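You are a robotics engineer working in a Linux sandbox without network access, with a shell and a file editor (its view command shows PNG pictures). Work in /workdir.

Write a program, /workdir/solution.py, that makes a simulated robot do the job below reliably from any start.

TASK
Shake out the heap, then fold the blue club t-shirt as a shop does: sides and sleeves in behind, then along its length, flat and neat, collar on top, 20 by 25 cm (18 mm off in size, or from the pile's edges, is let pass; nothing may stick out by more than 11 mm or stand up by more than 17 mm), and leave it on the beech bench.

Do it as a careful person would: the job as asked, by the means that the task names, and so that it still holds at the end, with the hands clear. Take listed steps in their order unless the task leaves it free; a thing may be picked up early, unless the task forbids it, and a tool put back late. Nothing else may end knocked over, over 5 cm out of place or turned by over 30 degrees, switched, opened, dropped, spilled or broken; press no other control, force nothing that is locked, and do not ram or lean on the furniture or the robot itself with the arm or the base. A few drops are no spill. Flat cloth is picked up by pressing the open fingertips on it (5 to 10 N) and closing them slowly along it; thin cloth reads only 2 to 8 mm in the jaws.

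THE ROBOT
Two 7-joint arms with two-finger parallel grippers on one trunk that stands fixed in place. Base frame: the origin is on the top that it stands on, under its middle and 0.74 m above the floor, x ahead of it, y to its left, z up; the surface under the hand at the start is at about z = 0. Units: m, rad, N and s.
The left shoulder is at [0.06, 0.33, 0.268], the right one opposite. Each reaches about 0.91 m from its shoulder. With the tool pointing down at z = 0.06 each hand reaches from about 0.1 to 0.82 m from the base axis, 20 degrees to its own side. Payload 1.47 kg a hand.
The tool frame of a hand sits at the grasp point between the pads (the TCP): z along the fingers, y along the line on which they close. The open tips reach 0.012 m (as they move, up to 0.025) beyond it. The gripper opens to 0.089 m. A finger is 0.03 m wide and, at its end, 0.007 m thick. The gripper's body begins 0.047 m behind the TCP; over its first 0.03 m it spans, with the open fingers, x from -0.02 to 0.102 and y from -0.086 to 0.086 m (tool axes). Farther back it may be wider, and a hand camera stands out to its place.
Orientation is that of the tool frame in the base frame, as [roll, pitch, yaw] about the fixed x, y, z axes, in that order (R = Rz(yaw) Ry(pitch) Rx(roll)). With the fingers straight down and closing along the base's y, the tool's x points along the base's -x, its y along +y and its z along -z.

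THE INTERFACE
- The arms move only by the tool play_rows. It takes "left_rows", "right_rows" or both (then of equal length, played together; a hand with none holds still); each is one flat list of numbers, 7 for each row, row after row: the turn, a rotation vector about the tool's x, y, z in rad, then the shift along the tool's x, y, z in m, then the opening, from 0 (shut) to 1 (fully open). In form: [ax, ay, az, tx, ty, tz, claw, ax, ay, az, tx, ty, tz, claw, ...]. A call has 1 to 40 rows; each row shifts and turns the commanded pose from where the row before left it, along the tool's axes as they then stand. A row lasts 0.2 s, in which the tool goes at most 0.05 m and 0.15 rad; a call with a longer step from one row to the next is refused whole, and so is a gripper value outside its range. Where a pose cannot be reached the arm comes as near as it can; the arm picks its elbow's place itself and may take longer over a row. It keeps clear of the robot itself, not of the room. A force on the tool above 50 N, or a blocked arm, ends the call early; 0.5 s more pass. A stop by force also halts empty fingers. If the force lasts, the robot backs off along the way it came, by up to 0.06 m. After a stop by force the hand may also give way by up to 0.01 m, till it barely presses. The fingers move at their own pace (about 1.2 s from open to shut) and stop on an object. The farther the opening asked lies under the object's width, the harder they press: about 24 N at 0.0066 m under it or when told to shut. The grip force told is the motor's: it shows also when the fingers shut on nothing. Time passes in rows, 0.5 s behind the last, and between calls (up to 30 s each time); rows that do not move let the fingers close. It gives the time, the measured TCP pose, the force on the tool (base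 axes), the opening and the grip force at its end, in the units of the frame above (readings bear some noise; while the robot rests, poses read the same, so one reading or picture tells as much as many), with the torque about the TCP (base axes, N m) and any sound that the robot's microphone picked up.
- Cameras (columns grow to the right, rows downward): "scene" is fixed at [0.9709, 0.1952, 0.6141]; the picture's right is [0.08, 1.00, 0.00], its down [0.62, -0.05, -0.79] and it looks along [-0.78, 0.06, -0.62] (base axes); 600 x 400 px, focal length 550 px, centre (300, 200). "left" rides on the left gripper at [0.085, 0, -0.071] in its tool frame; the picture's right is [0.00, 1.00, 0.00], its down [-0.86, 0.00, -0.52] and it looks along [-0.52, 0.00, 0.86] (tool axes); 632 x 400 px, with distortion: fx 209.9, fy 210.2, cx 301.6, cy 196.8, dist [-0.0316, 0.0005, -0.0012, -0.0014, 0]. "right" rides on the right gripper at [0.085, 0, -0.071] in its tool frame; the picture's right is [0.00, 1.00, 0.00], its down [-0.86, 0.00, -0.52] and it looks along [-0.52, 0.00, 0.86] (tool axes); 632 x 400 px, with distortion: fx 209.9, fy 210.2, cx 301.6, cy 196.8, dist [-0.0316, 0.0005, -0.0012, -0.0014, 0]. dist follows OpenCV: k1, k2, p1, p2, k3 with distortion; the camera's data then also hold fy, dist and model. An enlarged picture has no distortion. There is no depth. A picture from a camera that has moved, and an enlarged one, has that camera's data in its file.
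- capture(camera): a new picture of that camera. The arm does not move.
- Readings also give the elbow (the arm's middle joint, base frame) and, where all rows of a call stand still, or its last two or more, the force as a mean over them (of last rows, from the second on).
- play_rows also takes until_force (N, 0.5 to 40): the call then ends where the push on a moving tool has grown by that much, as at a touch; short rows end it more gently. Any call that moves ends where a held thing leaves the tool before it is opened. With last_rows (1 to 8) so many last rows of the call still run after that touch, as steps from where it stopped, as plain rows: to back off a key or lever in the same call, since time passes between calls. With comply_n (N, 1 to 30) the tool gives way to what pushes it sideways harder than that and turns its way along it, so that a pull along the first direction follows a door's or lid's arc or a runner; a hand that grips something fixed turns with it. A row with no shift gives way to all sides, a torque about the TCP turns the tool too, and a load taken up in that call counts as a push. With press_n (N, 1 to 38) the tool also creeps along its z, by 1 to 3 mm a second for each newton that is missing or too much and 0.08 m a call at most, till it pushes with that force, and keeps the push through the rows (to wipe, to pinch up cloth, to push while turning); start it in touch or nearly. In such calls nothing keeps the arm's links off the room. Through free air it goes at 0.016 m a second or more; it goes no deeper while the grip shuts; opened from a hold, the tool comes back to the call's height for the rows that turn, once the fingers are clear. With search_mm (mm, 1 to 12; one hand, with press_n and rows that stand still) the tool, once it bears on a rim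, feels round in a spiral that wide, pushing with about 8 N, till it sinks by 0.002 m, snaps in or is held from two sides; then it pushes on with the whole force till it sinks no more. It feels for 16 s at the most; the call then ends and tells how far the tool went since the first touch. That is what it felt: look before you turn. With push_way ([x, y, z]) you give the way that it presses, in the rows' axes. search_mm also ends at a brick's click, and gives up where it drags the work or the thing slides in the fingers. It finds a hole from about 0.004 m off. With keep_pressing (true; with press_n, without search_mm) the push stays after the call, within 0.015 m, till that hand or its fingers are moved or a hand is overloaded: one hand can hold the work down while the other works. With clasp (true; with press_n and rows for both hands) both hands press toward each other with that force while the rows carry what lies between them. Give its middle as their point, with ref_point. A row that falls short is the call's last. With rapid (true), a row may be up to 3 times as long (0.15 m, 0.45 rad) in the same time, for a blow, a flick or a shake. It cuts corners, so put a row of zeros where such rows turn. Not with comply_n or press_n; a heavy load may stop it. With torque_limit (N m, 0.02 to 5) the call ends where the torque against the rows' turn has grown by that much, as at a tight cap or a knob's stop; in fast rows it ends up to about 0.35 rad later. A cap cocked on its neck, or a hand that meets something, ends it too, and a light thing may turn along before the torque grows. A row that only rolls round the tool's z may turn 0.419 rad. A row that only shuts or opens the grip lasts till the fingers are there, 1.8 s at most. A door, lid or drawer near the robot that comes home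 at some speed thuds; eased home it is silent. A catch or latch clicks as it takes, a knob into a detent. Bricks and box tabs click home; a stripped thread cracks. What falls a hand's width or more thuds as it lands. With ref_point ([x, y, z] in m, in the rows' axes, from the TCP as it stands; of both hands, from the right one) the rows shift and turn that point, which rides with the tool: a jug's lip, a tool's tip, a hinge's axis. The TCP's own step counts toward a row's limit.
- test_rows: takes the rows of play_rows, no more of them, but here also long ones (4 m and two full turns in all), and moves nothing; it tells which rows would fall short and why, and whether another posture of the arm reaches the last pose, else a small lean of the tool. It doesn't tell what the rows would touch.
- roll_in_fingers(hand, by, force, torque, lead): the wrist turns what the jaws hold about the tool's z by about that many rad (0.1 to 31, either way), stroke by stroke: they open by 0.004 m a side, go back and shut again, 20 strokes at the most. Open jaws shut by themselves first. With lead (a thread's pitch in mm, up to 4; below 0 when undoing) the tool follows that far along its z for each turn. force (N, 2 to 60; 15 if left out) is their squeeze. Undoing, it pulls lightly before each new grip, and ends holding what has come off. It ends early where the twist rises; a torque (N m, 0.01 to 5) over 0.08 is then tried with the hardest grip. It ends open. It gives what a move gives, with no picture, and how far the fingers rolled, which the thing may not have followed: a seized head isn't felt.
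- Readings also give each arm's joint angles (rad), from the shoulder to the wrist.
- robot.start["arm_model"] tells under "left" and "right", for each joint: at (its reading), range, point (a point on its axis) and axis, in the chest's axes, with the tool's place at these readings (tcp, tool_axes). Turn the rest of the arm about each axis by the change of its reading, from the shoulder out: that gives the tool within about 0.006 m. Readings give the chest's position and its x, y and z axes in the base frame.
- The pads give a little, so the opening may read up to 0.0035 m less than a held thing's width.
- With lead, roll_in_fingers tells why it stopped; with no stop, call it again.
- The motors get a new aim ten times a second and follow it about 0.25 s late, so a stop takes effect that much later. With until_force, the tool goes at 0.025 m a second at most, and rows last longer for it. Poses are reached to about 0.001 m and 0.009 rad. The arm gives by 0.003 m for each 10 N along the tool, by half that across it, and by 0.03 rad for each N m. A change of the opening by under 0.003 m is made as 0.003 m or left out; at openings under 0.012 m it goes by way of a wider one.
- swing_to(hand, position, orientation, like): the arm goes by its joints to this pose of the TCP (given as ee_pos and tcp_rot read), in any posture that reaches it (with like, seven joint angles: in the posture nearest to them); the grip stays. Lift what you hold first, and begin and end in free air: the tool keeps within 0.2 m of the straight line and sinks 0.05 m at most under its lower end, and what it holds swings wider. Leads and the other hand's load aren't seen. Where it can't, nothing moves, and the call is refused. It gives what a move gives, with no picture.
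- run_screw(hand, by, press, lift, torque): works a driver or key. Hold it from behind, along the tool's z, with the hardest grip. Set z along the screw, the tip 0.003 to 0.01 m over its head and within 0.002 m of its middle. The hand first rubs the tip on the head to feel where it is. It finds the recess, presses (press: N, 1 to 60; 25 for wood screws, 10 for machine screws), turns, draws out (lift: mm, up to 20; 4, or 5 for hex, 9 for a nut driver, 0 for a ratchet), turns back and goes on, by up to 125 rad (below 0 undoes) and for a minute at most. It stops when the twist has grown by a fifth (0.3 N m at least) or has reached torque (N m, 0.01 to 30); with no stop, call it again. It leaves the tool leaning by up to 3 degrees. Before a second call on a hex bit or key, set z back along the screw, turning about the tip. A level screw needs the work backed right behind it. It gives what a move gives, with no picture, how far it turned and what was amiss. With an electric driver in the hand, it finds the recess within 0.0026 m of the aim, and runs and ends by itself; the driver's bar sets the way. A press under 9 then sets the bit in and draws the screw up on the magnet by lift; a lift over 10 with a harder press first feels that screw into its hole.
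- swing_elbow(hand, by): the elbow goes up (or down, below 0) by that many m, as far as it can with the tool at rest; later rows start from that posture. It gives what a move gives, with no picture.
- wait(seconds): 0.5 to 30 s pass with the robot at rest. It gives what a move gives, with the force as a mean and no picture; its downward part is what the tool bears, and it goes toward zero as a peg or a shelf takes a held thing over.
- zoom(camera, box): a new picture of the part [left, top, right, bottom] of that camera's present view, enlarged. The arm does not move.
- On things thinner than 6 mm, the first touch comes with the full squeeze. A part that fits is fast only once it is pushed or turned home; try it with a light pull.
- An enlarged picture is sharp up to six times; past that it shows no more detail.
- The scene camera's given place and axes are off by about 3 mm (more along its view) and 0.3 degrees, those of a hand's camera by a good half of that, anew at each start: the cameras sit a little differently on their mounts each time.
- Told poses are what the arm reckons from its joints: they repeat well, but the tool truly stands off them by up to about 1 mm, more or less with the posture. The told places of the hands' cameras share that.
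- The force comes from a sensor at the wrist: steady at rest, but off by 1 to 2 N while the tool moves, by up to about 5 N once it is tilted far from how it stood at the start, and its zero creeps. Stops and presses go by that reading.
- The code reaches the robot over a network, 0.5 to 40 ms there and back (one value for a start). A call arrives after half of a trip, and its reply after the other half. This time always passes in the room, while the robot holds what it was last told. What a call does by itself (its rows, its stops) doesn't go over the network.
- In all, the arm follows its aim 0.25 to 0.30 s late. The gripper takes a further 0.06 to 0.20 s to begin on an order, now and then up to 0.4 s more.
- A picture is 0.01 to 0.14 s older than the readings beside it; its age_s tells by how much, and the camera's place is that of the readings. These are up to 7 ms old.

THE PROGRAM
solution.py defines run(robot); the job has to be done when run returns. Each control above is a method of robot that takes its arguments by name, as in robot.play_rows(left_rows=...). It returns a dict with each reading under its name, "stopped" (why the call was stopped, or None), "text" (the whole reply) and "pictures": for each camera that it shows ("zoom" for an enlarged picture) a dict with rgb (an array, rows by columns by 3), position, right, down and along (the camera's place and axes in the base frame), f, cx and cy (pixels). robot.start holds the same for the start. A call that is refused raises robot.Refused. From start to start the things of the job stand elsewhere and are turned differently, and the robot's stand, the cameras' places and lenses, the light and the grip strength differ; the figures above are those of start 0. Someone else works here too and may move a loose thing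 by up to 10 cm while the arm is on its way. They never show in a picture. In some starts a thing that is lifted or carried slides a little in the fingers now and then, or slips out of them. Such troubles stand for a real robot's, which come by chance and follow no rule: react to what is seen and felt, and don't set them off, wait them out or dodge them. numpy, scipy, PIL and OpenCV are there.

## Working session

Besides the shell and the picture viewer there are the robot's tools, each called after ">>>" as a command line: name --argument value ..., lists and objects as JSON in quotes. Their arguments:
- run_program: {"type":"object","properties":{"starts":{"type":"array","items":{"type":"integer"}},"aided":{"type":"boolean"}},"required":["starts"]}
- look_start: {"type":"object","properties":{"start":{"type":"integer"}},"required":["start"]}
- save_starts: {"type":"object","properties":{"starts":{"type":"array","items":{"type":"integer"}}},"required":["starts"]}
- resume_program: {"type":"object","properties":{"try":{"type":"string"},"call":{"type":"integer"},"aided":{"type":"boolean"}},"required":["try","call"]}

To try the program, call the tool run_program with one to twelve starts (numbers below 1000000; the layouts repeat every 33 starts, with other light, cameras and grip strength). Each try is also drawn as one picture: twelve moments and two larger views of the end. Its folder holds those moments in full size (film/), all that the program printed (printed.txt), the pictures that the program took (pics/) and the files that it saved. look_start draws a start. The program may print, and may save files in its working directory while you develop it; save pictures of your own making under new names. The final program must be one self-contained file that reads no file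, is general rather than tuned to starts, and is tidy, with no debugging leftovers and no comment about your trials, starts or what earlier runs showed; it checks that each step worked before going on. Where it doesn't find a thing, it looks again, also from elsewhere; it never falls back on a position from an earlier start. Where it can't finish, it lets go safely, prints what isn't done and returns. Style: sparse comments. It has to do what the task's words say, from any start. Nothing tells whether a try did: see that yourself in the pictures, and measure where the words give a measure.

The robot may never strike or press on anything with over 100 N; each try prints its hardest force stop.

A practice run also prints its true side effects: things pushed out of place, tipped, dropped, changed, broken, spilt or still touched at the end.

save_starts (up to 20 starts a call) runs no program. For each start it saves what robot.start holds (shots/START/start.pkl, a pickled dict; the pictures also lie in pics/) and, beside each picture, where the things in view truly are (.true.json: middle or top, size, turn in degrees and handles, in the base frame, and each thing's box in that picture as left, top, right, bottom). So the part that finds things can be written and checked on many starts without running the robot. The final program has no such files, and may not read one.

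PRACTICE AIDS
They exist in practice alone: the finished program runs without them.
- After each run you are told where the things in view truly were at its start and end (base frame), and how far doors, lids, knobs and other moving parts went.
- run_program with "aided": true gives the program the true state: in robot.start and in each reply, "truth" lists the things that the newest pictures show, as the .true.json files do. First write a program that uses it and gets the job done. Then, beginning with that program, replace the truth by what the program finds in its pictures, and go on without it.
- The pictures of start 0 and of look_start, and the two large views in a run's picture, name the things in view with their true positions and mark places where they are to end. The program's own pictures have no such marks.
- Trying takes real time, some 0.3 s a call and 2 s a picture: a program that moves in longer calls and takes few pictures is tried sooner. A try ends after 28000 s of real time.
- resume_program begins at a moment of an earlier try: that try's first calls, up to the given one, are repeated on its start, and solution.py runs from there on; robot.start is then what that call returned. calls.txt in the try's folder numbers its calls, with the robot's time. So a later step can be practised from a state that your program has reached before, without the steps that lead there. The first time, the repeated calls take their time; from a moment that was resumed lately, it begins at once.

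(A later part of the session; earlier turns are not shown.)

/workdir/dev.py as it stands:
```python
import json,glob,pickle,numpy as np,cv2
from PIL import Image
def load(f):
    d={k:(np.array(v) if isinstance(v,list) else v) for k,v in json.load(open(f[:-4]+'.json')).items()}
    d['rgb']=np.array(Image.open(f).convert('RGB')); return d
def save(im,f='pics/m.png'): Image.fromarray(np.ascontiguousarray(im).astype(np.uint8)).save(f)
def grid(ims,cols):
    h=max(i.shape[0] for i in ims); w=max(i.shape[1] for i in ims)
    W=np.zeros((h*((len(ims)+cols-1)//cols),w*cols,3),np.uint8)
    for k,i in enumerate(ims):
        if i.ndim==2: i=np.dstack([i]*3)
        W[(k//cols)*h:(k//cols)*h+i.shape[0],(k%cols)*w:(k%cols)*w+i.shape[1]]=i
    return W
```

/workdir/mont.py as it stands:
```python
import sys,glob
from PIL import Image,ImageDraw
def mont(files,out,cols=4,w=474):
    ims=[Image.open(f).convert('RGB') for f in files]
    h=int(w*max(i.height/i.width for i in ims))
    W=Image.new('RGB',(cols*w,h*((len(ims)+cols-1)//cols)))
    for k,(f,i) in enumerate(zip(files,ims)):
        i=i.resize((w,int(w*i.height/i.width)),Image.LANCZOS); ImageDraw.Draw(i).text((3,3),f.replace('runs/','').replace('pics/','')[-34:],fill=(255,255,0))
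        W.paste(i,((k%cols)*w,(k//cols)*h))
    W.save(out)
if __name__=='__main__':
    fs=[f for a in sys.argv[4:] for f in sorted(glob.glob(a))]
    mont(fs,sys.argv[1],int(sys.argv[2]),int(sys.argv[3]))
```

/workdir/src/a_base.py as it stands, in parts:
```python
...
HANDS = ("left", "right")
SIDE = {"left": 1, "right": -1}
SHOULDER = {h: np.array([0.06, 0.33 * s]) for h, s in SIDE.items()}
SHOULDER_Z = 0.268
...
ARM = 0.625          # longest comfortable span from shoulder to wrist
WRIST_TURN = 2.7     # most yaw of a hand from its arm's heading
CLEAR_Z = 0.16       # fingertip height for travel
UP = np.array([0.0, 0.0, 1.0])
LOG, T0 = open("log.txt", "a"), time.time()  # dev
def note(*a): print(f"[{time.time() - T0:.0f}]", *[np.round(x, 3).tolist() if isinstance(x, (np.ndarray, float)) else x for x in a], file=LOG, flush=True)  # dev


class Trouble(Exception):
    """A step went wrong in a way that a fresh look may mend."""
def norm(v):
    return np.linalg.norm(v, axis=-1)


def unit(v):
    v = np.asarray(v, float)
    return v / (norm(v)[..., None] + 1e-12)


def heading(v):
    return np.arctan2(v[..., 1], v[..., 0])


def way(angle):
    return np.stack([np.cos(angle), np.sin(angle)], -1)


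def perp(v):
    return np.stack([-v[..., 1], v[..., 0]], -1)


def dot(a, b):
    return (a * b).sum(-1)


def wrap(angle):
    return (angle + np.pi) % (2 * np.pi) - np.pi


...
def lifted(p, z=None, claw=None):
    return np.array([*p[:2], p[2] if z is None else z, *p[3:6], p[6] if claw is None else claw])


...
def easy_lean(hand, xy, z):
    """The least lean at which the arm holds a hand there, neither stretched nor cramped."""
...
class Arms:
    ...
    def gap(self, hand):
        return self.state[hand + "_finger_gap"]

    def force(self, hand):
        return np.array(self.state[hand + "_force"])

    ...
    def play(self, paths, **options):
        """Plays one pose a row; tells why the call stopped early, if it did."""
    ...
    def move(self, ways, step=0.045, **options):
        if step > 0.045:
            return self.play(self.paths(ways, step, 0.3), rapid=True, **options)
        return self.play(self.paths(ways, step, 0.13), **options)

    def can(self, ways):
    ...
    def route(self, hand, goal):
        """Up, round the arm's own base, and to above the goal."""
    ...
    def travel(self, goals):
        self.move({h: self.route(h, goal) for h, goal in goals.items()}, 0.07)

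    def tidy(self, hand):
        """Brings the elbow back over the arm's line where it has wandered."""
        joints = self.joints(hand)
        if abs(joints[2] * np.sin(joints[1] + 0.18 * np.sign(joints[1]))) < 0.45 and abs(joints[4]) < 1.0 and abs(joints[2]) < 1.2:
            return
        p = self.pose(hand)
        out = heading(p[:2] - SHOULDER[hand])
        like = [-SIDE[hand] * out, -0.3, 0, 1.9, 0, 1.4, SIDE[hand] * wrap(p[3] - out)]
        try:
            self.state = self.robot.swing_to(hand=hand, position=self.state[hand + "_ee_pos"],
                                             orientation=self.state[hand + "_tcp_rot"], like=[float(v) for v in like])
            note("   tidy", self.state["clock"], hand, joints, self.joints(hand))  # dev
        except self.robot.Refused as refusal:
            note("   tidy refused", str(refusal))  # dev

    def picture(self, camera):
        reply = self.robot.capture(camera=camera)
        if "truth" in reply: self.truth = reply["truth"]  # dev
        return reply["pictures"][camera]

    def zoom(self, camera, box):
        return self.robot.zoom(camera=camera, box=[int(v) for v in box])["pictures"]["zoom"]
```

```bash
cd /workdir; cat runs/007_start14/log.txt | cut -c1-250 | sed 's/np.float64//g'; cut -c1-250 runs/007_start1/log.txt
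```

```text
[4]    play 3.3 13 {'rapid': True} l [0.4, 0.27, 0.461] 0.089 [-0.6, 0.0, -0.2] [0.1, -0.6, 0.1, 1.9, 0.0, 1.5, 0.1] r [0.4, -0.27, 0.46] 0.089 [-0.7, 0.0, -0.2] [0.0, -0.6, 0.1, 1.9, 0.0, 1.5, 0.1] 
[8]    play 5.8 5 {'rapid': True} l [0.27, 0.13, 0.459] 0.089 [-0.5, -0.1, 0.1] [0.1, -0.8, 0.4, 1.9, 0.1, 1.7, 0.5] r [0.27, -0.131, 0.46] 0.089 [-0.9, 0.1, -0.3] [0.1, -0.8, 0.4, 1.9, 0.2, 1.7, 0.5] 
[11] can True
[14]    play 9.2 9 {'rapid': True} l [0.321, 0.419, 0.161] 0.089 [0.0, 0.2, 0.0] [-0.1, -0.7, -0.2, 2.7, -0.1, 1.1, 0.1] r [0.22, 0.12, 0.16] 0.089 [0.0, -0.1, 0.0] [0.4, 0.1, 0.9, 2.1, -0.1, 1.0, 0.0] 
[16]    play 11.0 6 {} l [0.319, 0.42, -0.009] 0.089 [0.0, -0.1, 0.0] [-0.1, -0.1, -0.3, 2.9, -0.1, 0.3, 0.0] r [0.22, 0.12, -0.008] 0.089 [0.0, -0.4, -0.1] [0.6, 0.5, 0.7, 2.2, -0.5, 0.6, 0.3] 
[19]    play 12.6 5 {'press_n': 7} l [0.319, 0.42, -0.013] 0.089 [-2.0, -0.6, 6.8] [-0.1, -0.1, -0.3, 2.9, -0.1, 0.3, 0.0] r [0.22, 0.12, -0.013] 0.089 [-1.5, -3.9, 7.7] [0.6, 0.5, 0.6, 2.2, -0.5, 0.6, 0.3] 
[19] claw 1.0 [(-0.0131), (-0.0128)]
[20]    play 14.0 3 {} l [0.32, 0.421, -0.003] 0.062 [0.0, 0.0, 0.2] [-0.1, -0.1, -0.2, 2.9, -0.1, 0.3, 0.1] r [0.219, 0.12, -0.004] 0.062 [0.0, 0.2, 0.1] [0.6, 0.5, 0.7, 2.2, -0.5, 0.6, 0.3] 
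[22]    play 16.2 5 {'press_n': 7} l [0.32, 0.421, -0.005] 0.062 [-0.3, -0.3, 5.3] [-0.1, -0.1, -0.3, 2.9, -0.1, 0.3, 0.0] r [0.219, 0.12, -0.004] 0.062 [-0.6, -2.1, 5.2] [0.6, 0.5, 0.7, 2.2, -0.5, 0.6, 0.3] 
[22] claw 0.7 [(-0.0048), (-0.0044)]
[24]    play 17.4 3 {} l [0.319, 0.42, 0.0] 0.044 [0.1, 0.0, 0.1] [-0.1, -0.2, -0.2, 2.9, -0.1, 0.4, 0.0] r [0.22, 0.12, -0.001] 0.044 [0.1, -0.1, 0.0] [0.6, 0.5, 0.7, 2.2, -0.5, 0.6, 0.3] 
[25]    play 19.0 5 {'press_n': 7} l [0.319, 0.42, -0.001] 0.044 [-2.3, -0.7, 7.0] [-0.1, -0.2, -0.2, 2.9, -0.1, 0.4, 0.0] r [0.22, 0.12, -0.001] 0.044 [-0.4, -2.5, 5.2] [0.6, 0.5, 0.7, 2.2, -0.5, 0.6, 0.3] 
[25] claw 0.5 [(-0.0015), (-0.0014)]
[27]    play 21.0 3 {} l [0.32, 0.42, 0.003] 0.026 [0.0, 0.0, 0.1] [-0.1, -0.2, -0.2, 2.9, -0.1, 0.4, 0.0] r [0.219, 0.12, 0.001] 0.026 [0.0, 0.2, 0.0] [0.6, 0.5, 0.7, 2.2, -0.5, 0.6, 0.3] 
[29]    play 22.6 5 {'press_n': 7} l [0.32, 0.42, -0.0] 0.026 [-2.3, -0.7, 6.7] [-0.1, -0.2, -0.2, 2.9, -0.1, 0.4, 0.0] r [0.219, 0.12, -0.0] 0.026 [-0.4, -2.7, 5.4] [0.6, 0.5, 0.7, 2.2, -0.5, 0.6, 0.3] 
[29] claw 0.3 [(-0.0002), (-0.0001)]
[30]    play 23.8 3 {} l [0.319, 0.42, 0.004] 0.0 [0.0, 0.0, 0.0] [-0.1, -0.2, -0.2, 2.9, -0.1, 0.4, 0.0] r [0.22, 0.12, 0.003] 0.0 [0.1, 0.1, -0.2] [0.6, 0.5, 0.7, 2.2, -0.5, 0.6, 0.3] 
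[32]    play 25.5 5 {'press_n': 7} l [0.32, 0.42, -0.001] 0.0 [-2.5, -0.9, 6.9] [-0.1, -0.2, -0.2, 2.9, -0.1, 0.4, 0.0] r [0.22, 0.12, -0.0] 0.0 [-0.9, -3.9, 7.8] [0.6, 0.5, 0.7, 2.2, -0.5, 0.6, 0.3] 
[32] claw 0.0 [(-0.0011), (-0.0005)]
[33]    play 26.7 3 {} l [0.319, 0.42, 0.001] 0.044 [0.0, 0.1, -0.3] [-0.1, -0.2, -0.3, 2.9, -0.1, 0.4, 0.0] r [0.219, 0.12, -0.001] 0.045 [0.1, 0.0, -0.1] [0.6, 0.5, 0.7, 2.2, -0.5, 0.6, 0.3] 
[35]    play 28.9 3 {'press_n': 7} l [0.319, 0.421, -0.001] 0.0 [0.4, 0.3, 1.1] [-0.1, -0.2, -0.3, 2.9, -0.1, 0.4, 0.0] r [0.22, 0.119, -0.001] 0.0 [0.1, -0.2, 0.7] [0.6, 0.5, 0.7, 2.2, -0.5, 0.6, 0.3] stopped in row 3 (right hand): the held thing le
[3]    play 3.3 13 {'rapid': True} l [0.4, 0.27, 0.46] 0.089 [0.2, -0.1, 0.6] [0.0, -0.6, 0.1, 1.9, 0.0, 1.5, 0.1] r [0.399, -0.27, 0.461] 0.089 [-0.2, 0.1, -0.4] [0.0, -0.6, 0.1, 1.9, 0.0, 1.5, 0.1] 
[8]    play 5.8 5 {'rapid': True} l [0.271, 0.13, 0.46] 0.089 [0.2, 0.3, 0.4] [0.1, -0.8, 0.4, 1.9, 0.2, 1.7, 0.5] r [0.271, -0.131, 0.46] 0.089 [0.4, 0.2, -0.7] [0.1, -0.8, 0.4, 1.9, 0.2, 1.7, 0.5] 
```

```bash
cd /workdir
cat > src/b_see.py <<'E'


def project(pic, points):
    d = points - pic["position"]
    depth = np.maximum(d @ pic["along"], 1e-3)
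    x, y = d @ pic["right"] / depth, d @ pic["down"] / depth
    if "dist" in pic:
        k1, k2, p1, p2, _ = pic["dist"]
        r2 = np.minimum(x * x + y * y, 6.0)
        k = 1 + k1 * r2 + k2 * r2 * r2
        x, y = x * k + 2 * p1 * x * y + p2 * (r2 + 2 * x * x), y * k + p1 * (r2 + 2 * y * y) + 2 * p2 * x * y
    return np.stack([pic["f"] * x + pic["cx"], pic.get("fy", pic["f"]) * y + pic["cy"]], -1)


class Grid:
    """Square cells on the bench's plane; rows run along x, columns along y."""

    def __init__(self, low, high, cell):
        self.low, self.cell = np.array(low, float), cell
        self.shape = tuple(np.ceil((np.array(high) - self.low) / cell).astype(int))

    def points(self):
        return self.xy(np.moveaxis(np.indices(self.shape, np.float32), 0, -1))

    def xy(self, index):
        return self.low + index * self.cell

    def index(self, xy):
        return (xy - self.low) / self.cell

    def at(self, field, xy):
        i = np.rint(self.index(xy)).astype(int)
        return field[np.clip(i[..., 0], 0, self.shape[0] - 1), np.clip(i[..., 1], 0, self.shape[1] - 1)]

    def pixels(self, pic, z=0.0):
        xy = self.points()
        return (project(pic, np.dstack([xy, np.full(self.shape, z)])) - 0.5).astype(np.float32)

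    def depth(self, mask):
        """Signed distance into the mask."""
        return (ndimage.distance_transform_edt(mask) - ndimage.distance_transform_edt(~mask)) * self.cell


def sample(image, pixels):
    return cv2.remap(image, pixels[..., 0], pixels[..., 1], cv2.INTER_LINEAR)


def disc(radius):
    return cv2.getStructuringElement(cv2.MORPH_ELLIPSE, (2 * radius + 1, 2 * radius + 1))


def morph(mask, operation, radius):
    return cv2.morphologyEx(mask.astype(np.uint8), operation, disc(radius)) > 0


def largest(mask):
    labels, count = ndimage.label(mask)
    return labels == 1 + np.argmax(np.bincount(labels.ravel())[1:]) if count else mask


def logs(rgb, blur):
    return np.log(cv2.GaussianBlur(rgb.astype(np.float32), (0, 0), blur) + 4)


def blueness(rgb, blur=0.8):
    light = logs(rgb, blur)
    return light[..., 2] - light[..., 0]


def past_fingers(pic):
    """Where a hand's camera sees past its own open gripper."""
    mask = np.ones(pic["rgb"].shape[:2], np.uint8)
    outline = [(0, 400), (0, 385), (110, 315), (195, 222), (228, 222), (235, 275), (195, 342), (412, 342),
               (370, 275), (375, 222), (408, 222), (490, 315), (632, 385), (632, 400)]
    cv2.fillPoly(mask, [np.array(outline)], 0)
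    return mask


class Bench:
    """A map of the bench: where cloth may lie, and what the hands must keep off."""

    def __init__(self, pics):
        grid = self.grid = Grid((-0.3, -0.9), (0.95, 0.9), 0.005)
        views = []
        for pic in pics:
            pixels = grid.pixels(pic)
            light = sample(logs(pic["rgb"], 1.2), pixels)
            seen = (sample(past_fingers(pic), pixels) > 0) & (light[..., 0] > np.log(30))
            views.append((seen, light[..., 0] - light[..., 1], light[..., 1] - light[..., 2]))
        blue = [seen & (rg + gb < -0.15) for seen, rg, gb in views]
        self.shirt = largest(morph(sum(blue) >= min(2, len(pics)), cv2.MORPH_OPEN, 1))
        if not self.shirt.any():
            raise Trouble("the shirt is not in view")
        outside = -grid.depth(self.shirt)
        wood, floor, other = (np.zeros(grid.shape) for _ in range(3))
        for (seen, rg, gb), shirt in zip(views, blue):
            ring = seen & (outside > 0.02) & (outside < 0.12) & (gb > 0.15)
            if ring.sum() < 100:
                continue
            ring &= gb > 0.7 * np.percentile(gb[ring], 80)
            tint = gb - np.median(gb[ring])
            red = rg - 0.5 * gb
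            red = cv2.GaussianBlur(red - np.median(red[ring]), (0, 0), 1.2)
            is_wood = seen & (tint > -0.13) & (tint < 0.2) & (red < 0.04) & (red > -0.08)
            is_floor = seen & (tint > -0.1) & (tint < 0.3) & (red >= 0.04) & (red < 0.25)
            wood += is_wood | shirt
            floor += morph(is_floor, cv2.MORPH_OPEN, 2)
            other += seen & ~is_wood & ~is_floor & ~shirt
        self.votes = wood, floor, other  # dev
        free = morph((wood > 0) & (wood > floor), cv2.MORPH_CLOSE, 2) | self.shirt
        free = morph(free, cv2.MORPH_OPEN, 5)
        labels, _ = ndimage.label(free)
        free = labels == np.bincount(labels[self.shirt & free], minlength=2).argmax()
        void = morph(~free & (floor + wood > 0), cv2.MORPH_OPEN, 7)
        xy = grid.points()
        body = (norm(xy) < 0.06) | (norm(xy - SHOULDER["left"]) < 0.07) | (norm(xy - SHOULDER["right"]) < 0.07)
        self.free = free & ~body
        self.solid = morph(~free & ~void, cv2.MORPH_OPEN, 2) | body
        self.room_field, self.air_field = grid.depth(self.free), grid.depth(~self.solid)

    def room(self, xy):
        return self.grid.at(self.room_field, xy)

    def air(self, xy):
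        return self.grid.at(self.air_field, xy)
E
cat > t_map.py <<'E'
from dev import *
import sys,time
exec(open('src/a_base.py').read().replace('"log.txt"','"/dev/null"')+open('src/b_see.py').read())
ims=[]
for d in sorted(glob.glob(sys.argv[1])):
    fs=[f for f in sorted(glob.glob(d+'/pics/*.png')) if not f.split('/')[-1].startswith('000') and 'zoom' not in f and 'scene' not in f][:4]
    pics=[load(f) for f in fs]
    t=time.time(); B=Bench(pics); dt=time.time()-t
    v=np.dstack([B.solid*200,B.free*200,B.shirt*255]).astype(np.uint8)
    w=np.dstack([B.votes[1],B.votes[0],B.votes[2]])*60
    ims+=[v[::-1,::-1],w.astype(np.uint8)[::-1,::-1]]
print(dt)
save(grid(ims,4))
E
python3 t_map.py 'runs/007_*'
```

```text
0.04668545722961426
```

View /workdir/pics/m.png

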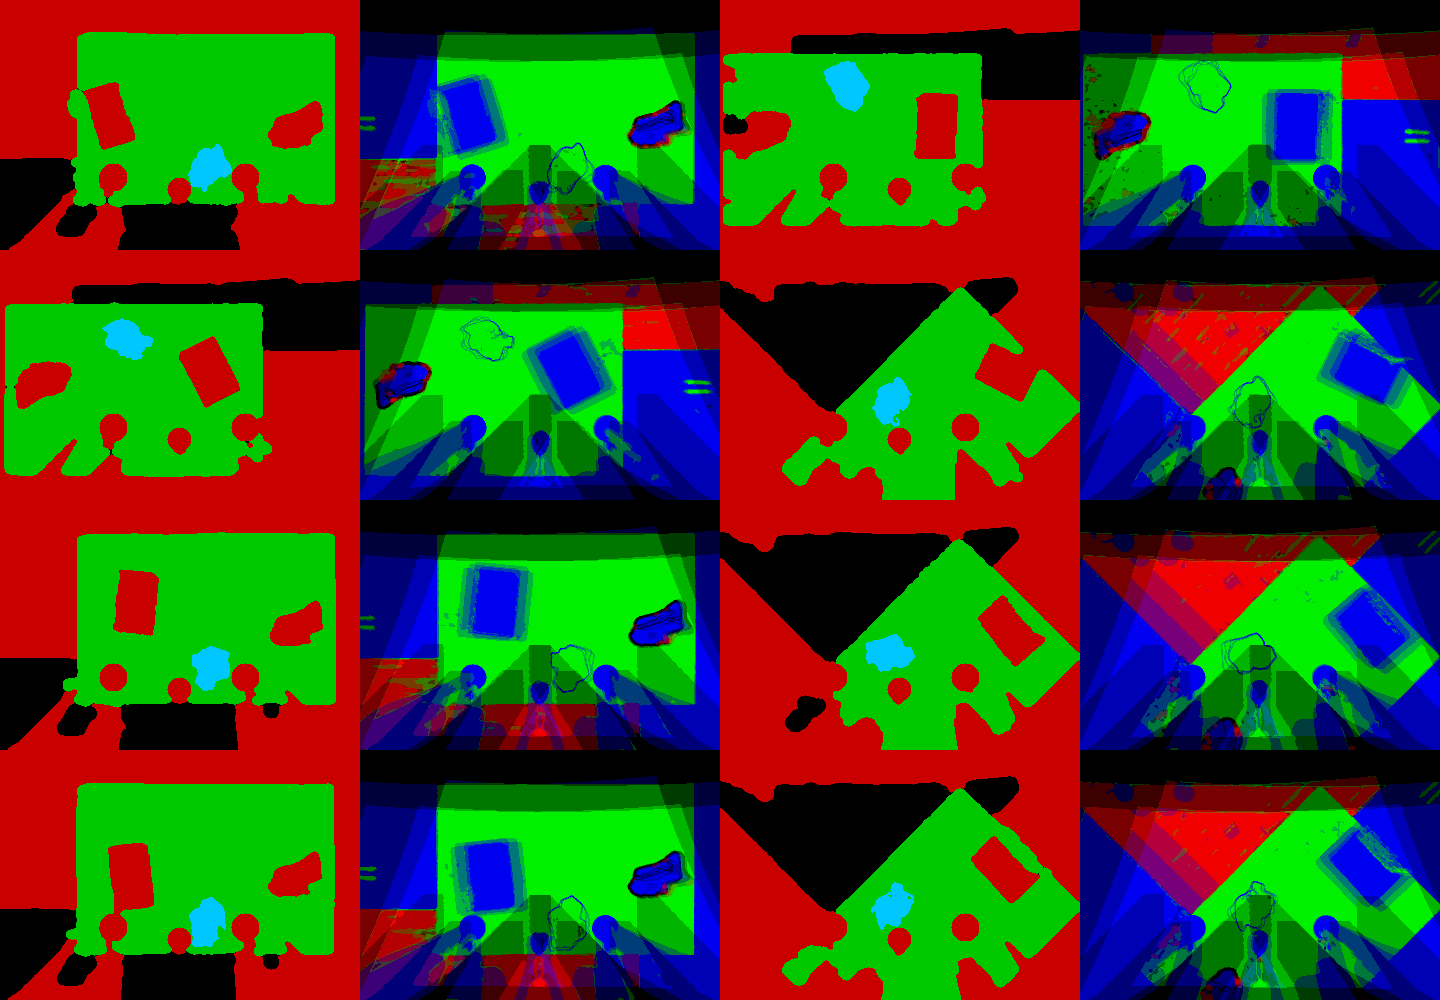

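```bash
cd /workdir && python3 - <<'E'
s=open('src/b_see.py').read()
s=s.replace("(wood > 0) & (wood > floor), cv2","(2 * wood > other) & (wood > floor), cv2")
s+='''

class Shape:
    """The shirt as seen from above: its mask, and its outline anticlockwise in steps of STEP."""
    STEP = 0.002

    def __init__(self, whole, tiles):
        coarse = Grid((-0.3, -0.9), (0.95, 0.9), 0.004)
        xy = coarse.points()[self.find(whole, coarse)]
        grid = self.grid = Grid(xy.min(0) - 0.03, xy.max(0) + 0.03, 0.0005)
        total = sample(whole["rgb"], grid.pixels(whole, 0.004)).astype(np.float32) * 1e-3
        weight = np.full(grid.shape, 1e-3, np.float32)
        for tile in tiles:
            pixels = grid.pixels(tile, 0.004)
            rows, cols = tile["rgb"].shape[:2]
            inside = np.minimum(np.minimum(pixels[..., 0], cols - 1 - pixels[..., 0]),
                                np.minimum(pixels[..., 1], rows - 1 - pixels[..., 1]))
            share = np.clip((inside - 2) / 20, 0, 1)
            total += sample(tile["rgb"], pixels) * share[..., None]
            weight += share
        self.rgb = total / weight[..., None]
        self.blue = blueness(self.rgb, 1.5)
        level = np.percentile(self.blue, 90) * 0.5 + np.percentile(self.blue, 10) * 0.5
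        mask = largest(morph(morph(self.blue > level, cv2.MORPH_OPEN, 2), cv2.MORPH_CLOSE, 3))
        self.mask = ndimage.binary_fill_holes(mask)
        self.area = self.mask.sum() * grid.cell ** 2
        self.middle = grid.xy(np.array(ndimage.center_of_mass(self.mask)))
        self.depth_field = grid.depth(self.mask)
        ring = cv2.findContours(self.mask.astype(np.uint8), cv2.RETR_EXTERNAL, cv2.CHAIN_APPROX_NONE)[0][0]
        ring = ndimage.gaussian_filter1d(grid.xy(ring[:, 0, ::-1]), 3, axis=0, mode="wrap")
        if dot(perp(ring), np.roll(ring, -1, 0)).sum() < 0:
            ring = ring[::-1]
        run = np.r_[0, np.cumsum(norm(np.diff(ring, axis=0)))]
        self.outline = np.stack([np.interp(np.arange(0, run[-1], self.STEP), run, ring[:, k]) for k in (0, 1)], 1)

    @staticmethod
    def find(pic, grid):
        pixels = grid.pixels(pic, 0.004)
        blue = (sample(blueness(pic["rgb"]), pixels) > 0.15) & (sample(past_fingers(pic), pixels) > 0)
        mask = largest(morph(blue, cv2.MORPH_OPEN, 1))
        if mask.sum() * grid.cell ** 2 < 0.006:
            raise Trouble("the shirt is not in view")
        return mask

    def depth(self, xy):
        return self.grid.at(self.depth_field, xy)

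    def corners(self, reach=0.03, least=0.6):
        """Convex corners of the outline as (index, point, outward direction, turn)."""
        k = int(reach / self.STEP)
        before = unit(self.outline - np.roll(self.outline, k, 0))
        after = unit(np.roll(self.outline, -k, 0) - self.outline)
        turn = wrap(heading(after) - heading(before))
        peaks = np.flatnonzero((turn > least) & (turn == ndimage.maximum_filter1d(turn, k + 1, mode="wrap")))
        return [(i, self.outline[i], unit(before[i] - after[i]), turn[i]) for i in peaks]
'''
open('src/b_see.py','w').write(s)
E
cat > src/c_plan.py <<'E'


def over(value, limit):
    return np.maximum(value - limit, 0)


def off_line(point, a, b):
    t = np.clip(dot(point - a, b - a) / (dot(b - a, b - a) + 1e-9), 0, 1)
    return norm(a + (b - a) * t[..., None] - point)


def arm_strain(hand, xy, farthest):
    """How far a hand at xy is beyond what its arm does with ease, in metres."""
    r = norm(xy - SHOULDER[hand])
    return (over(r, farthest) + over(0.24, r) + over(0.16, norm(xy)) + over(0.12, off_line(np.zeros(2), SHOULDER[hand], xy))
            + over(0.2, norm(xy - SHOULDER[hand] * [1, -1])) + over(-0.05, xy[..., 0] - 0.1))


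def pair_strain(left, right, farthest):
    a, b = SHOULDER["left"], SHOULDER["right"]
    apart = np.minimum(off_line(left, a * 0 + b, right), off_line(right, a, left))
    crossed = ((dot(perp(left - a), b - a) * dot(perp(left - a), right - a) < 0)
               & (dot(perp(right - b), a - b) * dot(perp(right - b), left - b) < 0))
    return (arm_strain("left", left, farthest) + arm_strain("right", right, farthest)
            + over(0.16, np.where(crossed, -apart, apart)))


def either_way(p, q, farthest=0.69):
    return np.minimum(pair_strain(p, q, farthest), pair_strain(q, p, farthest))


HAND_OUTLINE = np.array([(0.105, 0.025), (0.105, -0.025), (0.06, 0), (0.035, 0.065), (0.035, -0.065),
                         (-0.035, 0.065), (-0.035, -0.065), (-0.045, 0)])


def hand_outline(p):
    return p[:2] - 0.09 * p[4:6] + HAND_OUTLINE @ np.array([way(p[3]), perp(way(p[3]))])


def pinch_lean(hand, xy, yaw):
    """Leans a stretched arm's hand about the line on which it closes, so that both fingers still touch."""
    out, along = xy - SHOULDER[hand], way(yaw)
    for tilt in np.arange(0, 0.41, 0.05):
        lean = along * np.sign(dot(along, out)) * tilt
        top = out - 0.272 * np.sin(tilt) * unit(lean)
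        radial = dot(unit(top), lean)
        if np.hypot(norm(top) - 0.076 * np.cos(radial), 0.272 * np.cos(tilt) - 0.076 * np.sin(radial) - SHOULDER_Z) < ARM:
            break
    return lean


def turn_wrists(bench, ways):
    """Picks for each hand the half turn that keeps its wrist in range and its camera clear."""
    options = {}
    for hand, points in ways.items():
        options[hand] = []
        for half in range(-4, 5):
            turned = np.array(points) + [0, 0, 0, half * np.pi, 0, 0, 0]
            out = heading(turned[:, :2] - SHOULDER[hand])
            twist = np.abs(turned[:, 3] - out)
            if twist[0] > WRIST_TURN:
                continue
            turned[:, 3] = np.clip(turned[:, 3], out - WRIST_TURN, out + WRIST_TURN)
            knock = sum(over(0.01, bench.air(hand_outline(p))).max() for p in turned if p[2] < 0.06)
            options[hand].append((knock + 0.03 * over(twist.max(), WRIST_TURN) + 0.004 * over(twist.max(), 1.6), turned))
    if len(ways) == 1:
        (hand, found), = options.items()
        cost, points = min(found, key=lambda o: o[0])
        return cost, {hand: list(points)}
    best = np.inf, None
    for left_cost, left in options["left"]:
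        for right_cost, right in options["right"]:
            apart = min(norm(hand_outline(p)[:, None] - hand_outline(q)).min() for p, q in zip(left, right))
            cost = left_cost + right_cost + over(0.07, apart)
            if cost < best[0]:
                best = cost, {"left": list(left), "right": list(right)}
    return best


class Places:
    """Every place and turn at which the cloth might be laid, to be costed all at once."""

    def __init__(self, bench):
        self.bench = bench
        xy = Grid((0.1, -0.6), (0.75, 0.6), 0.015).points().reshape(-1, 2)
        xy = xy[bench.room(xy) > 0.015]
        turns = np.radians(np.arange(0, 360, 7.5))
        self.middle, self.trail = np.repeat(xy, len(turns), 0), np.tile(way(turns), (len(xy), 1))
        self.cost = np.zeros(len(self.middle))

    def at(self, across, behind):
        return self.middle + across * perp(self.trail) + behind * self.trail

    def need_room(self, points, weight=1.0):
        for across, behind in points:
            room = self.bench.room(self.at(across, behind))
            self.cost += weight * (over(0.015, room) + 0.05 * over(0.06, room))

    def keep(self, chosen):
        self.middle, self.trail, self.cost = self.middle[chosen], self.trail[chosen], self.cost[chosen]

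    def ranked(self, count):
        """The cheapest places, each well apart from those before it."""
        cost = self.cost.copy()
        for _ in range(count):
            i = np.argmin(cost)
            yield i
            cost[(norm(self.middle - self.middle[i]) < 0.04) & (dot(self.trail, self.trail[i]) > 0.97)] = np.inf


def plan_cone(bench, hand, length=0.52):
    """Where one hand should trail the hanging shirt out, so that two hands then reach its ends."""
    places = Places(bench)
    places.need_room([(0, 0), (0, 0.13), (0.06, 0.25), (-0.06, 0.25), (0.08, 0.4), (-0.08, 0.4), (0, length)])
    places.keep(np.argsort(places.cost)[:20000])
    end, far = places.at(0, 0), places.at(0, length - 0.04)
    places.cost += 2 * (arm_strain(hand, end, 0.68) + arm_strain(hand, far, 0.7) + arm_strain(hand, places.at(0, length / 2), 0.7)
                        + over(0.07, bench.air(end)) + over(0.07, bench.air(far)))
    places.cost += either_way(end, far, 0.67) + either_way(end, places.at(0, length - 0.12), 0.67)
    i = np.argmin(places.cost)
    note("   cone cost", places.cost[i])  # dev
    return places.middle[i], places.trail[i]


def plan_curtain(bench, span, drop, outline, pairs, side=0):
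    """Places for laying what two hands hold; side, unless 0, says on which side of them it must trail."""
    places = Places(bench)
    places.need_room(outline)
    places.keep(np.argsort(places.cost)[:30000])
    costs = []
    for s in (1, -1):
        cost = np.full(len(places.cost), 0.0 if side in (0, s) else 9.0)
        for behind, farthest in ((0, 0.72), (drop / 2, 0.8), (drop - 0.05, 0.82)):
            cost += 2 * pair_strain(places.at(s * span / 2, behind), places.at(-s * span / 2, behind), farthest)
        costs.append(cost)
    places.cost += np.minimum(*costs)
    for s in (1, -1):
        places.cost += 2 * over(0.065, bench.air(places.at(s * span / 2, 0)))
    for weight, options in pairs:
        places.cost += weight * np.min([either_way(places.at(*p), places.at(*q)) for p, q in options], 0)
    for i in places.ranked(5):
        note("   curtain cost", places.cost[i])  # dev
        yield places.middle[i], places.trail[i], 1 if costs[0][i] < costs[1][i] else -1
E
cat > src/d_ops.py <<'E'


OPEN = 0.5
PRESS = 7


class Grip:
    """A pinch at xy whose fingers close across the direction ridge; the hand drifts by shift as they close."""

    def __init__(self, xy, ridge, shift=(0, 0)):
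        self.xy, self.yaw, self.shift = np.array(xy), heading(ridge), np.array(shift, float)

    def pose(self, hand):
        return pose(self.xy, 0.008, self.yaw, pinch_lean(hand, self.xy, self.yaw), OPEN)


def corner_grip(point, outward, inset=0.022):
    return Grip(point - inset * outward, outward, -0.008 * outward)


def edge_grip(point, outward, inset=0.028):
    return Grip(point - inset * outward, perp(outward), -0.022 * outward)


def airborne(hand, xy, z, yaw):
    return pose(xy, z, yaw, easy_lean(hand, xy, z))


class Worker:
    def __init__(self, robot):
        self.arms = Arms(robot)
        self.bench = None
        self.spot = None

    def survey(self):
        arms, pics = self.arms, []
        for x, y in ((0.27, 0.13), (0.40, 0.27)):
            arms.travel({h: pose((x, y * s), 0.46, 0, (0.28, 0), 1) for h, s in SIDE.items()})
            for hand in HANDS:
                arms.tidy(hand)
                pics.append(arms.picture(hand))
        self.bench = Bench(pics)
        self.spot = self.bench.grid.points()[self.bench.shirt].mean(0)

    def look(self):
        """Views the shirt from above with one hand, the other standing aside."""
        arms = self.arms
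        hand = min(HANDS, key=lambda h: abs(norm(self.spot - SHOULDER[h]) - 0.45) + 3 * arm_strain(h, self.spot, 9))
        out = self.spot - SHOULDER[hand]
        r = np.clip(norm(out) - 0.03, 0.3, 0.52)
        xy = SHOULDER[hand] + unit(out) * r
        if norm(xy) < 0.24:
            xy = np.array([np.sqrt(0.24 ** 2 - xy[1] ** 2), xy[1]])
        sight = self.spot - xy - 0.06 * unit(out)
        lean = 0.3 * unit(out) + unit(sight) * np.arctan2(norm(sight), 0.58)
        goals = {h: pose(SHOULDER[h] + 0.36 * way(0.25 * s), 0.33, 0.25 * s, claw=1) for h, s in SIDE.items()}
        goals[hand] = pose(xy, 0.46, heading(out), lean, 1)
        arms.travel(goals)
        for h in HANDS:
            arms.tidy(h)
        whole = arms.picture(hand)
        coarse = Grid((-0.3, -0.9), (0.95, 0.9), 0.004)
        found = morph(Shape.find(whole, coarse), cv2.MORPH_DILATE, 3)
        pixels = coarse.pixels(whole)[found]
        low, size = pixels.min(0), np.ptp(pixels, axis=0)
        tile = np.array([142, 90])
        count = np.ceil((size - 6) / (tile - 6)).astype(int)
        tiles = []
        for i, j in np.ndindex(*count):
            corner = low + size / 2 - tile / 2 + (np.array([i, j]) - (count - 1) / 2) * (tile - 6)
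            corner = np.clip(corner, 0, np.array(whole["rgb"].shape[1::-1]) - tile)
            if ((pixels > corner + 3) & (pixels < corner + tile - 3)).all(1).any():
                tiles.append(arms.zoom(hand, [*corner, *(corner + tile)]))
        shape = Shape(whole, tiles)
        self.spot = (shape.outline.min(0) + shape.outline.max(0)) / 2
        self.looks = getattr(self, "looks", 0) + 1  # dev
        pickle.dump((whole, tiles, getattr(arms, "truth", None)), open(f"look{self.looks:02d}.pkl", "wb"))  # dev
        note("LOOK", self.looks, arms.state["clock"], hand, "area", shape.area)  # dev
        return shape

    def approach(self, ways):
        return {h: self.arms.route(h, w[0]) + [lifted(w[0], 0.03)] + w[1:] for h, w in ways.items()}

    def pinch(self, poses, grips):
        arms = self.arms
        arms.move({h: arms.route(h, p) + [lifted(p, 0.09)] for h, p in poses.items()}, 0.07)
        arms.move({h: [lifted(p, 0.03), p] for h, p in poses.items()}, 0.035)
        paths = {}
        for hand, grip in grips.items():
            p = arms.pose(hand)
            closing = [lifted(p + np.r_[grip.shift * t, 0, 0, 0, 0, 0], claw=max(0, OPEN * (1 - t))) for t in self.closing]
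            paths[hand] = [p] * 4 + closing
        arms.play(paths, press_n=PRESS)
        if min(arms.gap(h) for h in grips) < 0.0006:
            raise Trouble("a pinch caught nothing")

    def release(self, hands):
        arms = self.arms
        poses = {h: arms.pose(h) for h in hands}
        arms.play({h: [lifted(p, p[2] + dz, OPEN) for dz in (0.002, 0.004, 0.006, 0.02, 0.05, 0.09)] for h, p in poses.items()})

    def shake(self, ways):
        paths = self.arms.paths(ways, 0.08, 0.3)
        for path in paths.values():
            top = path[-1]
            low = lifted(top, top[2] - 0.08)
            path += [top, low, low, top, top, low, low, top]
        self.arms.play(paths, rapid=True)

    def trail(self, hand, grip):
        """Lifts the shirt by one point, shakes it, and trails it out on the bench."""
        end, behind = plan_cone(self.bench, hand)
        start = grip.pose(hand)
        yaw = heading(behind) + np.pi * round((start[3] - heading(behind)) / np.pi)
        clear = start[:2] + unit(end + 0.25 * behind - start[:2]) * min(0.1, norm(end + 0.25 * behind - start[:2]))
        points = [start, airborne(hand, clear, 0.25, start[3]), airborne(hand, end + 0.46 * behind, 0.58, yaw),
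                  airborne(hand, end + 0.25 * behind, 0.27, yaw), airborne(hand, end + 0.04 * behind, 0.04, yaw),
                  airborne(hand, end, 0.018, yaw)]
        cost, ways = turn_wrists(self.bench, {hand: points})
        note("  trail", hand, cost, np.array(ways[hand]))  # dev
        self.stand_aside(hand)
        if cost > 0.03 or not self.arms.can(self.approach(ways)):
            return False
        self.pinch({hand: ways[hand][0]}, {hand: grip})
        self.shake({hand: ways[hand][1:3]})
        self.arms.move({hand: ways[hand][3:]}, 0.055)
        self.release([hand])
        self.spot = end + 0.25 * behind
        return True

    def stand_aside(self, busy):
        hand = HANDS[busy == "left"]
        s = SIDE[hand]
        aside = pose(SHOULDER[hand] + 0.33 * way(0.9 * s), 0.3, 0.9 * s, claw=1)
        if norm(self.arms.pose(hand)[:3] - aside[:3]) > 0.02:
            self.arms.travel({hand: aside})

    def spread(self, grips, span, drop, outline, pairs, side=0):
        """Lifts the shirt by two points, draws it taut, shakes it and lays it down trailing."""
        arms = self.arms
        starts = {h: g.pose(h) for h, g in grips.items()}
        line = starts["left"][:2] - starts["right"][:2]
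        for end, behind, s in plan_curtain(self.bench, span, drop, outline, pairs, side):
            across = s * perp(behind)
            turn = wrap(heading(across) - heading(line))
            middle = (starts["left"][:2] + starts["right"][:2]) / 2

            def waypoints(hand, width, yaw):
                def at(centre, z, share=1.0, width=width):
                    return airborne(hand, centre + SIDE[hand] * width / 2 * way(heading(line) + turn * share), z, yaw + turn * share)
                return [at(0.7 * middle + 0.3 * (end + drop / 2 * behind), 0.22, 0.35, min(width, norm(line))),
                        at(end + drop / 2 * behind, drop + 0.07), at(end + (drop - 0.05) * behind, drop + 0.03),
                        at(end + drop / 2 * behind, drop / 2 + 0.02), at(end + 0.04 * behind, 0.04), at(end, 0.018)]

            cost, ways = turn_wrists(self.bench, {h: [p] + waypoints(h, span, p[3]) for h, p in starts.items()})
            note("  spread", cost, end, behind, s, turn)  # dev
            if cost < 0.04 and arms.can(self.approach(ways)):
                break
        else:
            return False

        def narrowed(width):
            return {h: [airborne(h, p[:2], p[2], q[3]) for p, q in zip(waypoints(h, width, 0), ways[h][1:])] for h in HANDS}

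        self.pinch({h: w[0] for h, w in ways.items()}, grips)
        width = min(span - 0.02, norm(line))
        arms.move({h: w[:2] for h, w in narrowed(width).items()}, 0.08)
        arms.move({h: [arms.pose(h) + np.r_[SIDE[h] * across * (span + 0.05 - width) / 2, 0, 0, 0, 0, 0]] for h in HANDS},
                  0.005, until_force=2.5)
        width = norm(arms.pose("left")[:2] - arms.pose("right")[:2]) - 0.012
        note("  taut", span, norm(line), width + 0.012, arms.force("left"), arms.force("right"))  # dev
        ways = narrowed(width)
        self.shake({h: w[1:2] for h, w in ways.items()})
        arms.picture("scene")  # dev
        arms.move({h: w[2:] for h, w in ways.items()}, 0.05)
        self.release(HANDS)
        self.spot = end + drop / 2 * behind
        self.held = [ways[h][-1][:2] for h in HANDS]
        return True

    def recover(self):
        arms = self.arms
        for _ in range(2):
            try:
                arms.play({h: [lifted(arms.pose(h), claw=OPEN if arms.claw[h] < OPEN else None)] for h in HANDS})
                arms.move({h: [lifted(arms.pose(h), max(arms.pose(h)[2], CLEAR_Z))] for h in HANDS})
                return
            except Trouble as trouble:
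                note("recover:", str(trouble))  # dev
E
cat > src/e5.py <<'E'

def truth_of(w):
    T = w.arms.truth
    T = T["things"] if isinstance(T, dict) else T
    return [t for t in T if "t-shirt" in t["name"]][0]


def assign(a, b):
    c1, c2 = pair_strain(a.xy, b.xy, 0.72), pair_strain(b.xy, a.xy, 0.72)
    return (c1, {"left": a, "right": b}) if c1 <= c2 else (c2, {"left": b, "right": a})


def single(w, ranked):
    for score, c in ranked[:4]:
        g = corner_grip(c[1], c[2], 0.02)
        for hand in sorted(HANDS, key=lambda h: arm_strain(h, g.xy, 0.68) + 0.1 * norm(g.xy - SHOULDER[h])):
            if arm_strain(hand, g.xy, 0.72) < 0.04 and w.trail(hand, g):
                return True
    return False


def curtain(w, grips, span=None, drop=None, side=0, tee=None):
    d = norm(grips["left"].xy - grips["right"].xy)
    span = span or min(d + 0.02, 0.52)
    drop = drop or float(np.interp(span, (0.3, 0.5), (0.42, 0.28)))
    a = span / 2
    if span > 0.42 and tee is None:
        outline = [(a + .02, 0), (-a - .02, 0), (0, 0), (a / 2, 0), (-a / 2, 0), (a * .7, drop * .5), (-a * .7, drop * .5), (.08, drop), (-.08, drop)]
        pairs = [(1, [((a, 0), (0, drop))]), (1, [((-a, 0), (0, drop))])]
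    else:
        outline = [(x, y) for x in (-0.18, 0, 0.18) for y in (0, drop / 2, drop)] + [(x, y) for x in (-0.25, 0.25) for y in ([tee] if tee else [0.15, 0.3])]
        pairs = [(0.5, [((x, 0), (x, drop - 0.08))]) for x in (a, -a)] + [(0.5, [((a, drop - .03), (-a, drop - .03))])]
    return w.spread(grips, span, drop, outline, pairs, side)


def run(robot):
    w = Worker(robot)
    seed = int(abs(robot.start["pictures"]["scene"]["position"][0]) * 1e4)
    w.closing = [(1,), (0.2, 0.4, 0.6, 0.8, 1, 1.15, 1.3)][seed % 2]
    mode, top = (seed // 2) % 2, (seed // 4) % 2
    note("variant closing", seed % 2, "edge", mode, "top", top)
    w.survey()
    stage, ops = "heap", 0
    for it in range(9):
        try:
            s = w.look()
            t = truth_of(w)
            note("TRUTH", t["lies_open"], t["own_corners"], t["neck"], stage)
            if ops >= 6 or w.arms.state["clock"] > 165:
                break
            C = np.array(t["own_corners"])[:, :2]
            cs = s.corners()
            easy = lambda p: min(arm_strain(h, p, 0.68) for h in HANDS) + over(0.05, w.bench.air(p))
            done = False
            if stage == "heap":
                done = single(w, sorted([(-norm(c[1] - s.middle) - 0.03 * c[3] + 2 * easy(c[1]), c) for c in cs], key=lambda x: x[0]))
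                stage = "cone" if done else stage
            elif stage in ("cone", "cone2"):
                a, b = max(((a, b) for a in cs for b in cs), key=lambda p: norm(p[0][1] - p[1][1]))
                here = w.last_release
                if norm(a[1] - here) > norm(b[1] - here):
                    a, b = b, a
                note("cone length", norm(a[1] - b[1]))
                if norm(a[1] - b[1]) > 0.47 or stage == "cone2":
                    cost, grips = assign(corner_grip(a[1], a[2]), corner_grip(b[1], b[2]))
                    done = cost < 0.04 and curtain(w, grips)
                    stage = "curtain" if done else stage
                if not done:
                    done = single(w, [(0, b), (0, a)])
                    stage = "cone2"
            else:
                if stage == "hem":
                    neck = np.array(t["neck"][:2])
                    up = unit(neck - C[:2].mean(0))
                    if top:
                        g = [corner_grip(p, unit(unit(p - neck) + 0.6 * up)) for p in C[2:]]
                        span = 0.47
                    else:
                        g = []
                        for p in C[2:]:
                            ref = C[:2].mean(0) + perp(up) * np.sign(dot(perp(up), p - neck)) * 0.135
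                            near = s.outline[np.abs(dot(s.outline - ref, perp(up))) < 0.004]
                            g.append(edge_grip(near[np.argmax(near @ up)], up))
                        span = 0.27
                    cost, grips = assign(*g)
                    note("top cost", cost)
                    done = cost < 0.04 and curtain(w, grips, span, 0.42, tee=0.09)
                    stage = "top" if done else stage
                if not done and norm(C[0] - C[1]) > 0.15 and s.depth(C[:2]).max() < 0.02:
                    g = []
                    for p, q in ((C[0], C[1]), (C[1], C[0])):
                        c = min(cs, key=lambda c: norm(c[1] - p))
                        out = perp(unit(q - p))
                        out = out * np.sign(dot(out, p - s.middle))
                        if mode and t["lies_open"] > 0.6:
                            g.append(edge_grip(p + 0.018 * unit(q - p), out))
                        else:
                            g.append(corner_grip(p, c[2] if norm(c[1] - p) < 0.03 else unit(p - s.middle)))
                    cost, grips = assign(*g)
                    note("hem cost", cost)
                    done = cost < 0.04 and curtain(w, grips, 0.30, 0.43, tee=0.33)
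                    stage = "hem" if done else stage
                if not done:
                    ends = [min(cs, key=lambda c: norm(c[1] - p)) for p in w.held]
                    n = perp(unit(w.held[0] - w.held[1]))
                    deep = sorted(cs, key=lambda c: -abs(dot(c[1] - w.held[0], n)) - 0.03 * c[3])
                    options = []
                    for rank, c in enumerate(deep[:3]):
                        for e in ends + deep[:3]:
                            d = norm(e[1] - c[1])
                            if d > 0.18:
                                cost, grips = assign(corner_grip(c[1], c[2]), corner_grip(e[1], e[2]))
                                options.append((3 * cost + 0.05 * rank + 0.3 * abs(d - 0.32), cost, grips))
                    for _, cost, grips in sorted(options, key=lambda o: o[0])[:3]:
                        if cost < 0.04 and curtain(w, grips):
                            done, stage = True, "curtain"
                            break
                if not done:
                    done = single(w, sorted([(-norm(c[1] - s.middle) + 2 * easy(c[1]), c) for c in cs], key=lambda x: x[0]))
                    stage = "cone2"
            if done:
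                ops += 1
                w.last_release = min((w.arms.pose(h) for h in HANDS), key=lambda p: p[2])[:2]
            else:
                note("nothing feasible")
                break
        except Trouble as e:
            note("TROUBLE", str(e))
            w.recover()
E
cat > t_plan.py <<'E'
from dev import *
import sys,time
exec(''.join(open(f'src/{f}.py').read() for f in ('a_base','b_see','c_plan','d_ops')).replace('open("log.txt", "a")','sys.stdout'))
ims=[]
for d in sorted(glob.glob(sys.argv[1])):
    fs=[f for f in sorted(glob.glob(d+'/pics/*.png')) if not f.split('/')[-1].startswith('000') and 'zoom' not in f and 'scene' not in f][:4]
    B=Bench([load(f) for f in fs])
    v=np.ascontiguousarray(np.dstack([B.solid*120,B.free*120,B.shirt*255]).astype(np.uint8))
    P=lambda p: tuple(int(x) for x in B.grid.index(p)[::-1])
    t=time.time()
    for h,c in (('left',(255,255,0)),('right',(255,0,255))):
        e,b=plan_cone(B,h); cv2.arrowedLine(v,P(e+.52*b),P(e),c,1)
    for span,drop,c in ((.5,.28,(0,255,255)),(.3,.43,(255,255,255))):
        a=span/2
        if span>.4:
            outline = [(a + .02, 0), (-a - .02, 0), (0, 0), (a / 2, 0), (-a / 2, 0), (a * .7, drop * .5), (-a * .7, drop * .5), (.08, drop), (-.08, drop)]
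            pairs = [(1, [((a, 0), (0, drop))]), (1, [((-a, 0), (0, drop))])]
        else:
            outline = [(x, y) for x in (-0.18, 0, 0.18) for y in (0, drop / 2, drop)] + [(x, y) for x in (-0.25, 0.25) for y in ([0.33])]
            pairs = [(0.5, [((x, 0), (x, drop - 0.08))]) for x in (a, -a)] + [(0.5, [((a, drop - .03), (-a, drop - .03))])]
        e,b,s=next(plan_curtain(B,span,drop,outline,pairs))
        cv2.line(v,P(e+a*perp(b)),P(e-a*perp(b)),c,1); cv2.line(v,P(e),P(e+drop*b),c,1)
        for x,y in outline: cv2.circle(v,P(e+x*perp(b)+y*b),1,c,1)
    ims+=[v[::-1,::-1]]
print(time.time()-t)
save(grid(ims,4))
E
python3 t_plan.py 'runs/007_*' | tr '\n' ' '
```

```text
[0]    cone cost 0.0 [0]    cone cost 0.0 [1]    curtain cost 0.0 [1]    curtain cost 0.0 [1]    cone cost 0.0 [1]    cone cost 0.0 [1]    curtain cost 0.0 [2]    curtain cost 0.068 [2]    cone cost 0.0 [2]    cone cost 0.0 [2]    curtain cost 0.0 [2]    curtain cost 0.081 [2]    cone cost 0.002 [3]    cone cost 0.0 [3]    curtain cost 0.064 [3]    curtain cost 0.249 [3]    cone cost 0.0 [3]    cone cost 0.0 [4]    curtain cost 0.0 [4]    curtain cost 0.068 [4]    cone cost 0.001 [4]    cone cost 0.0 [5]    curtain cost 0.026 [5]    curtain cost 0.229 [5]    cone cost 0.0 [5]    cone cost 0.0 [5]    curtain cost 0.0 [6]    curtain cost 0.034 [6]    cone cost 0.002 [6]    cone cost 0.0 [6]    curtain cost 0.069 [7]    curtain cost 0.247 0.6949405670166016 
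```

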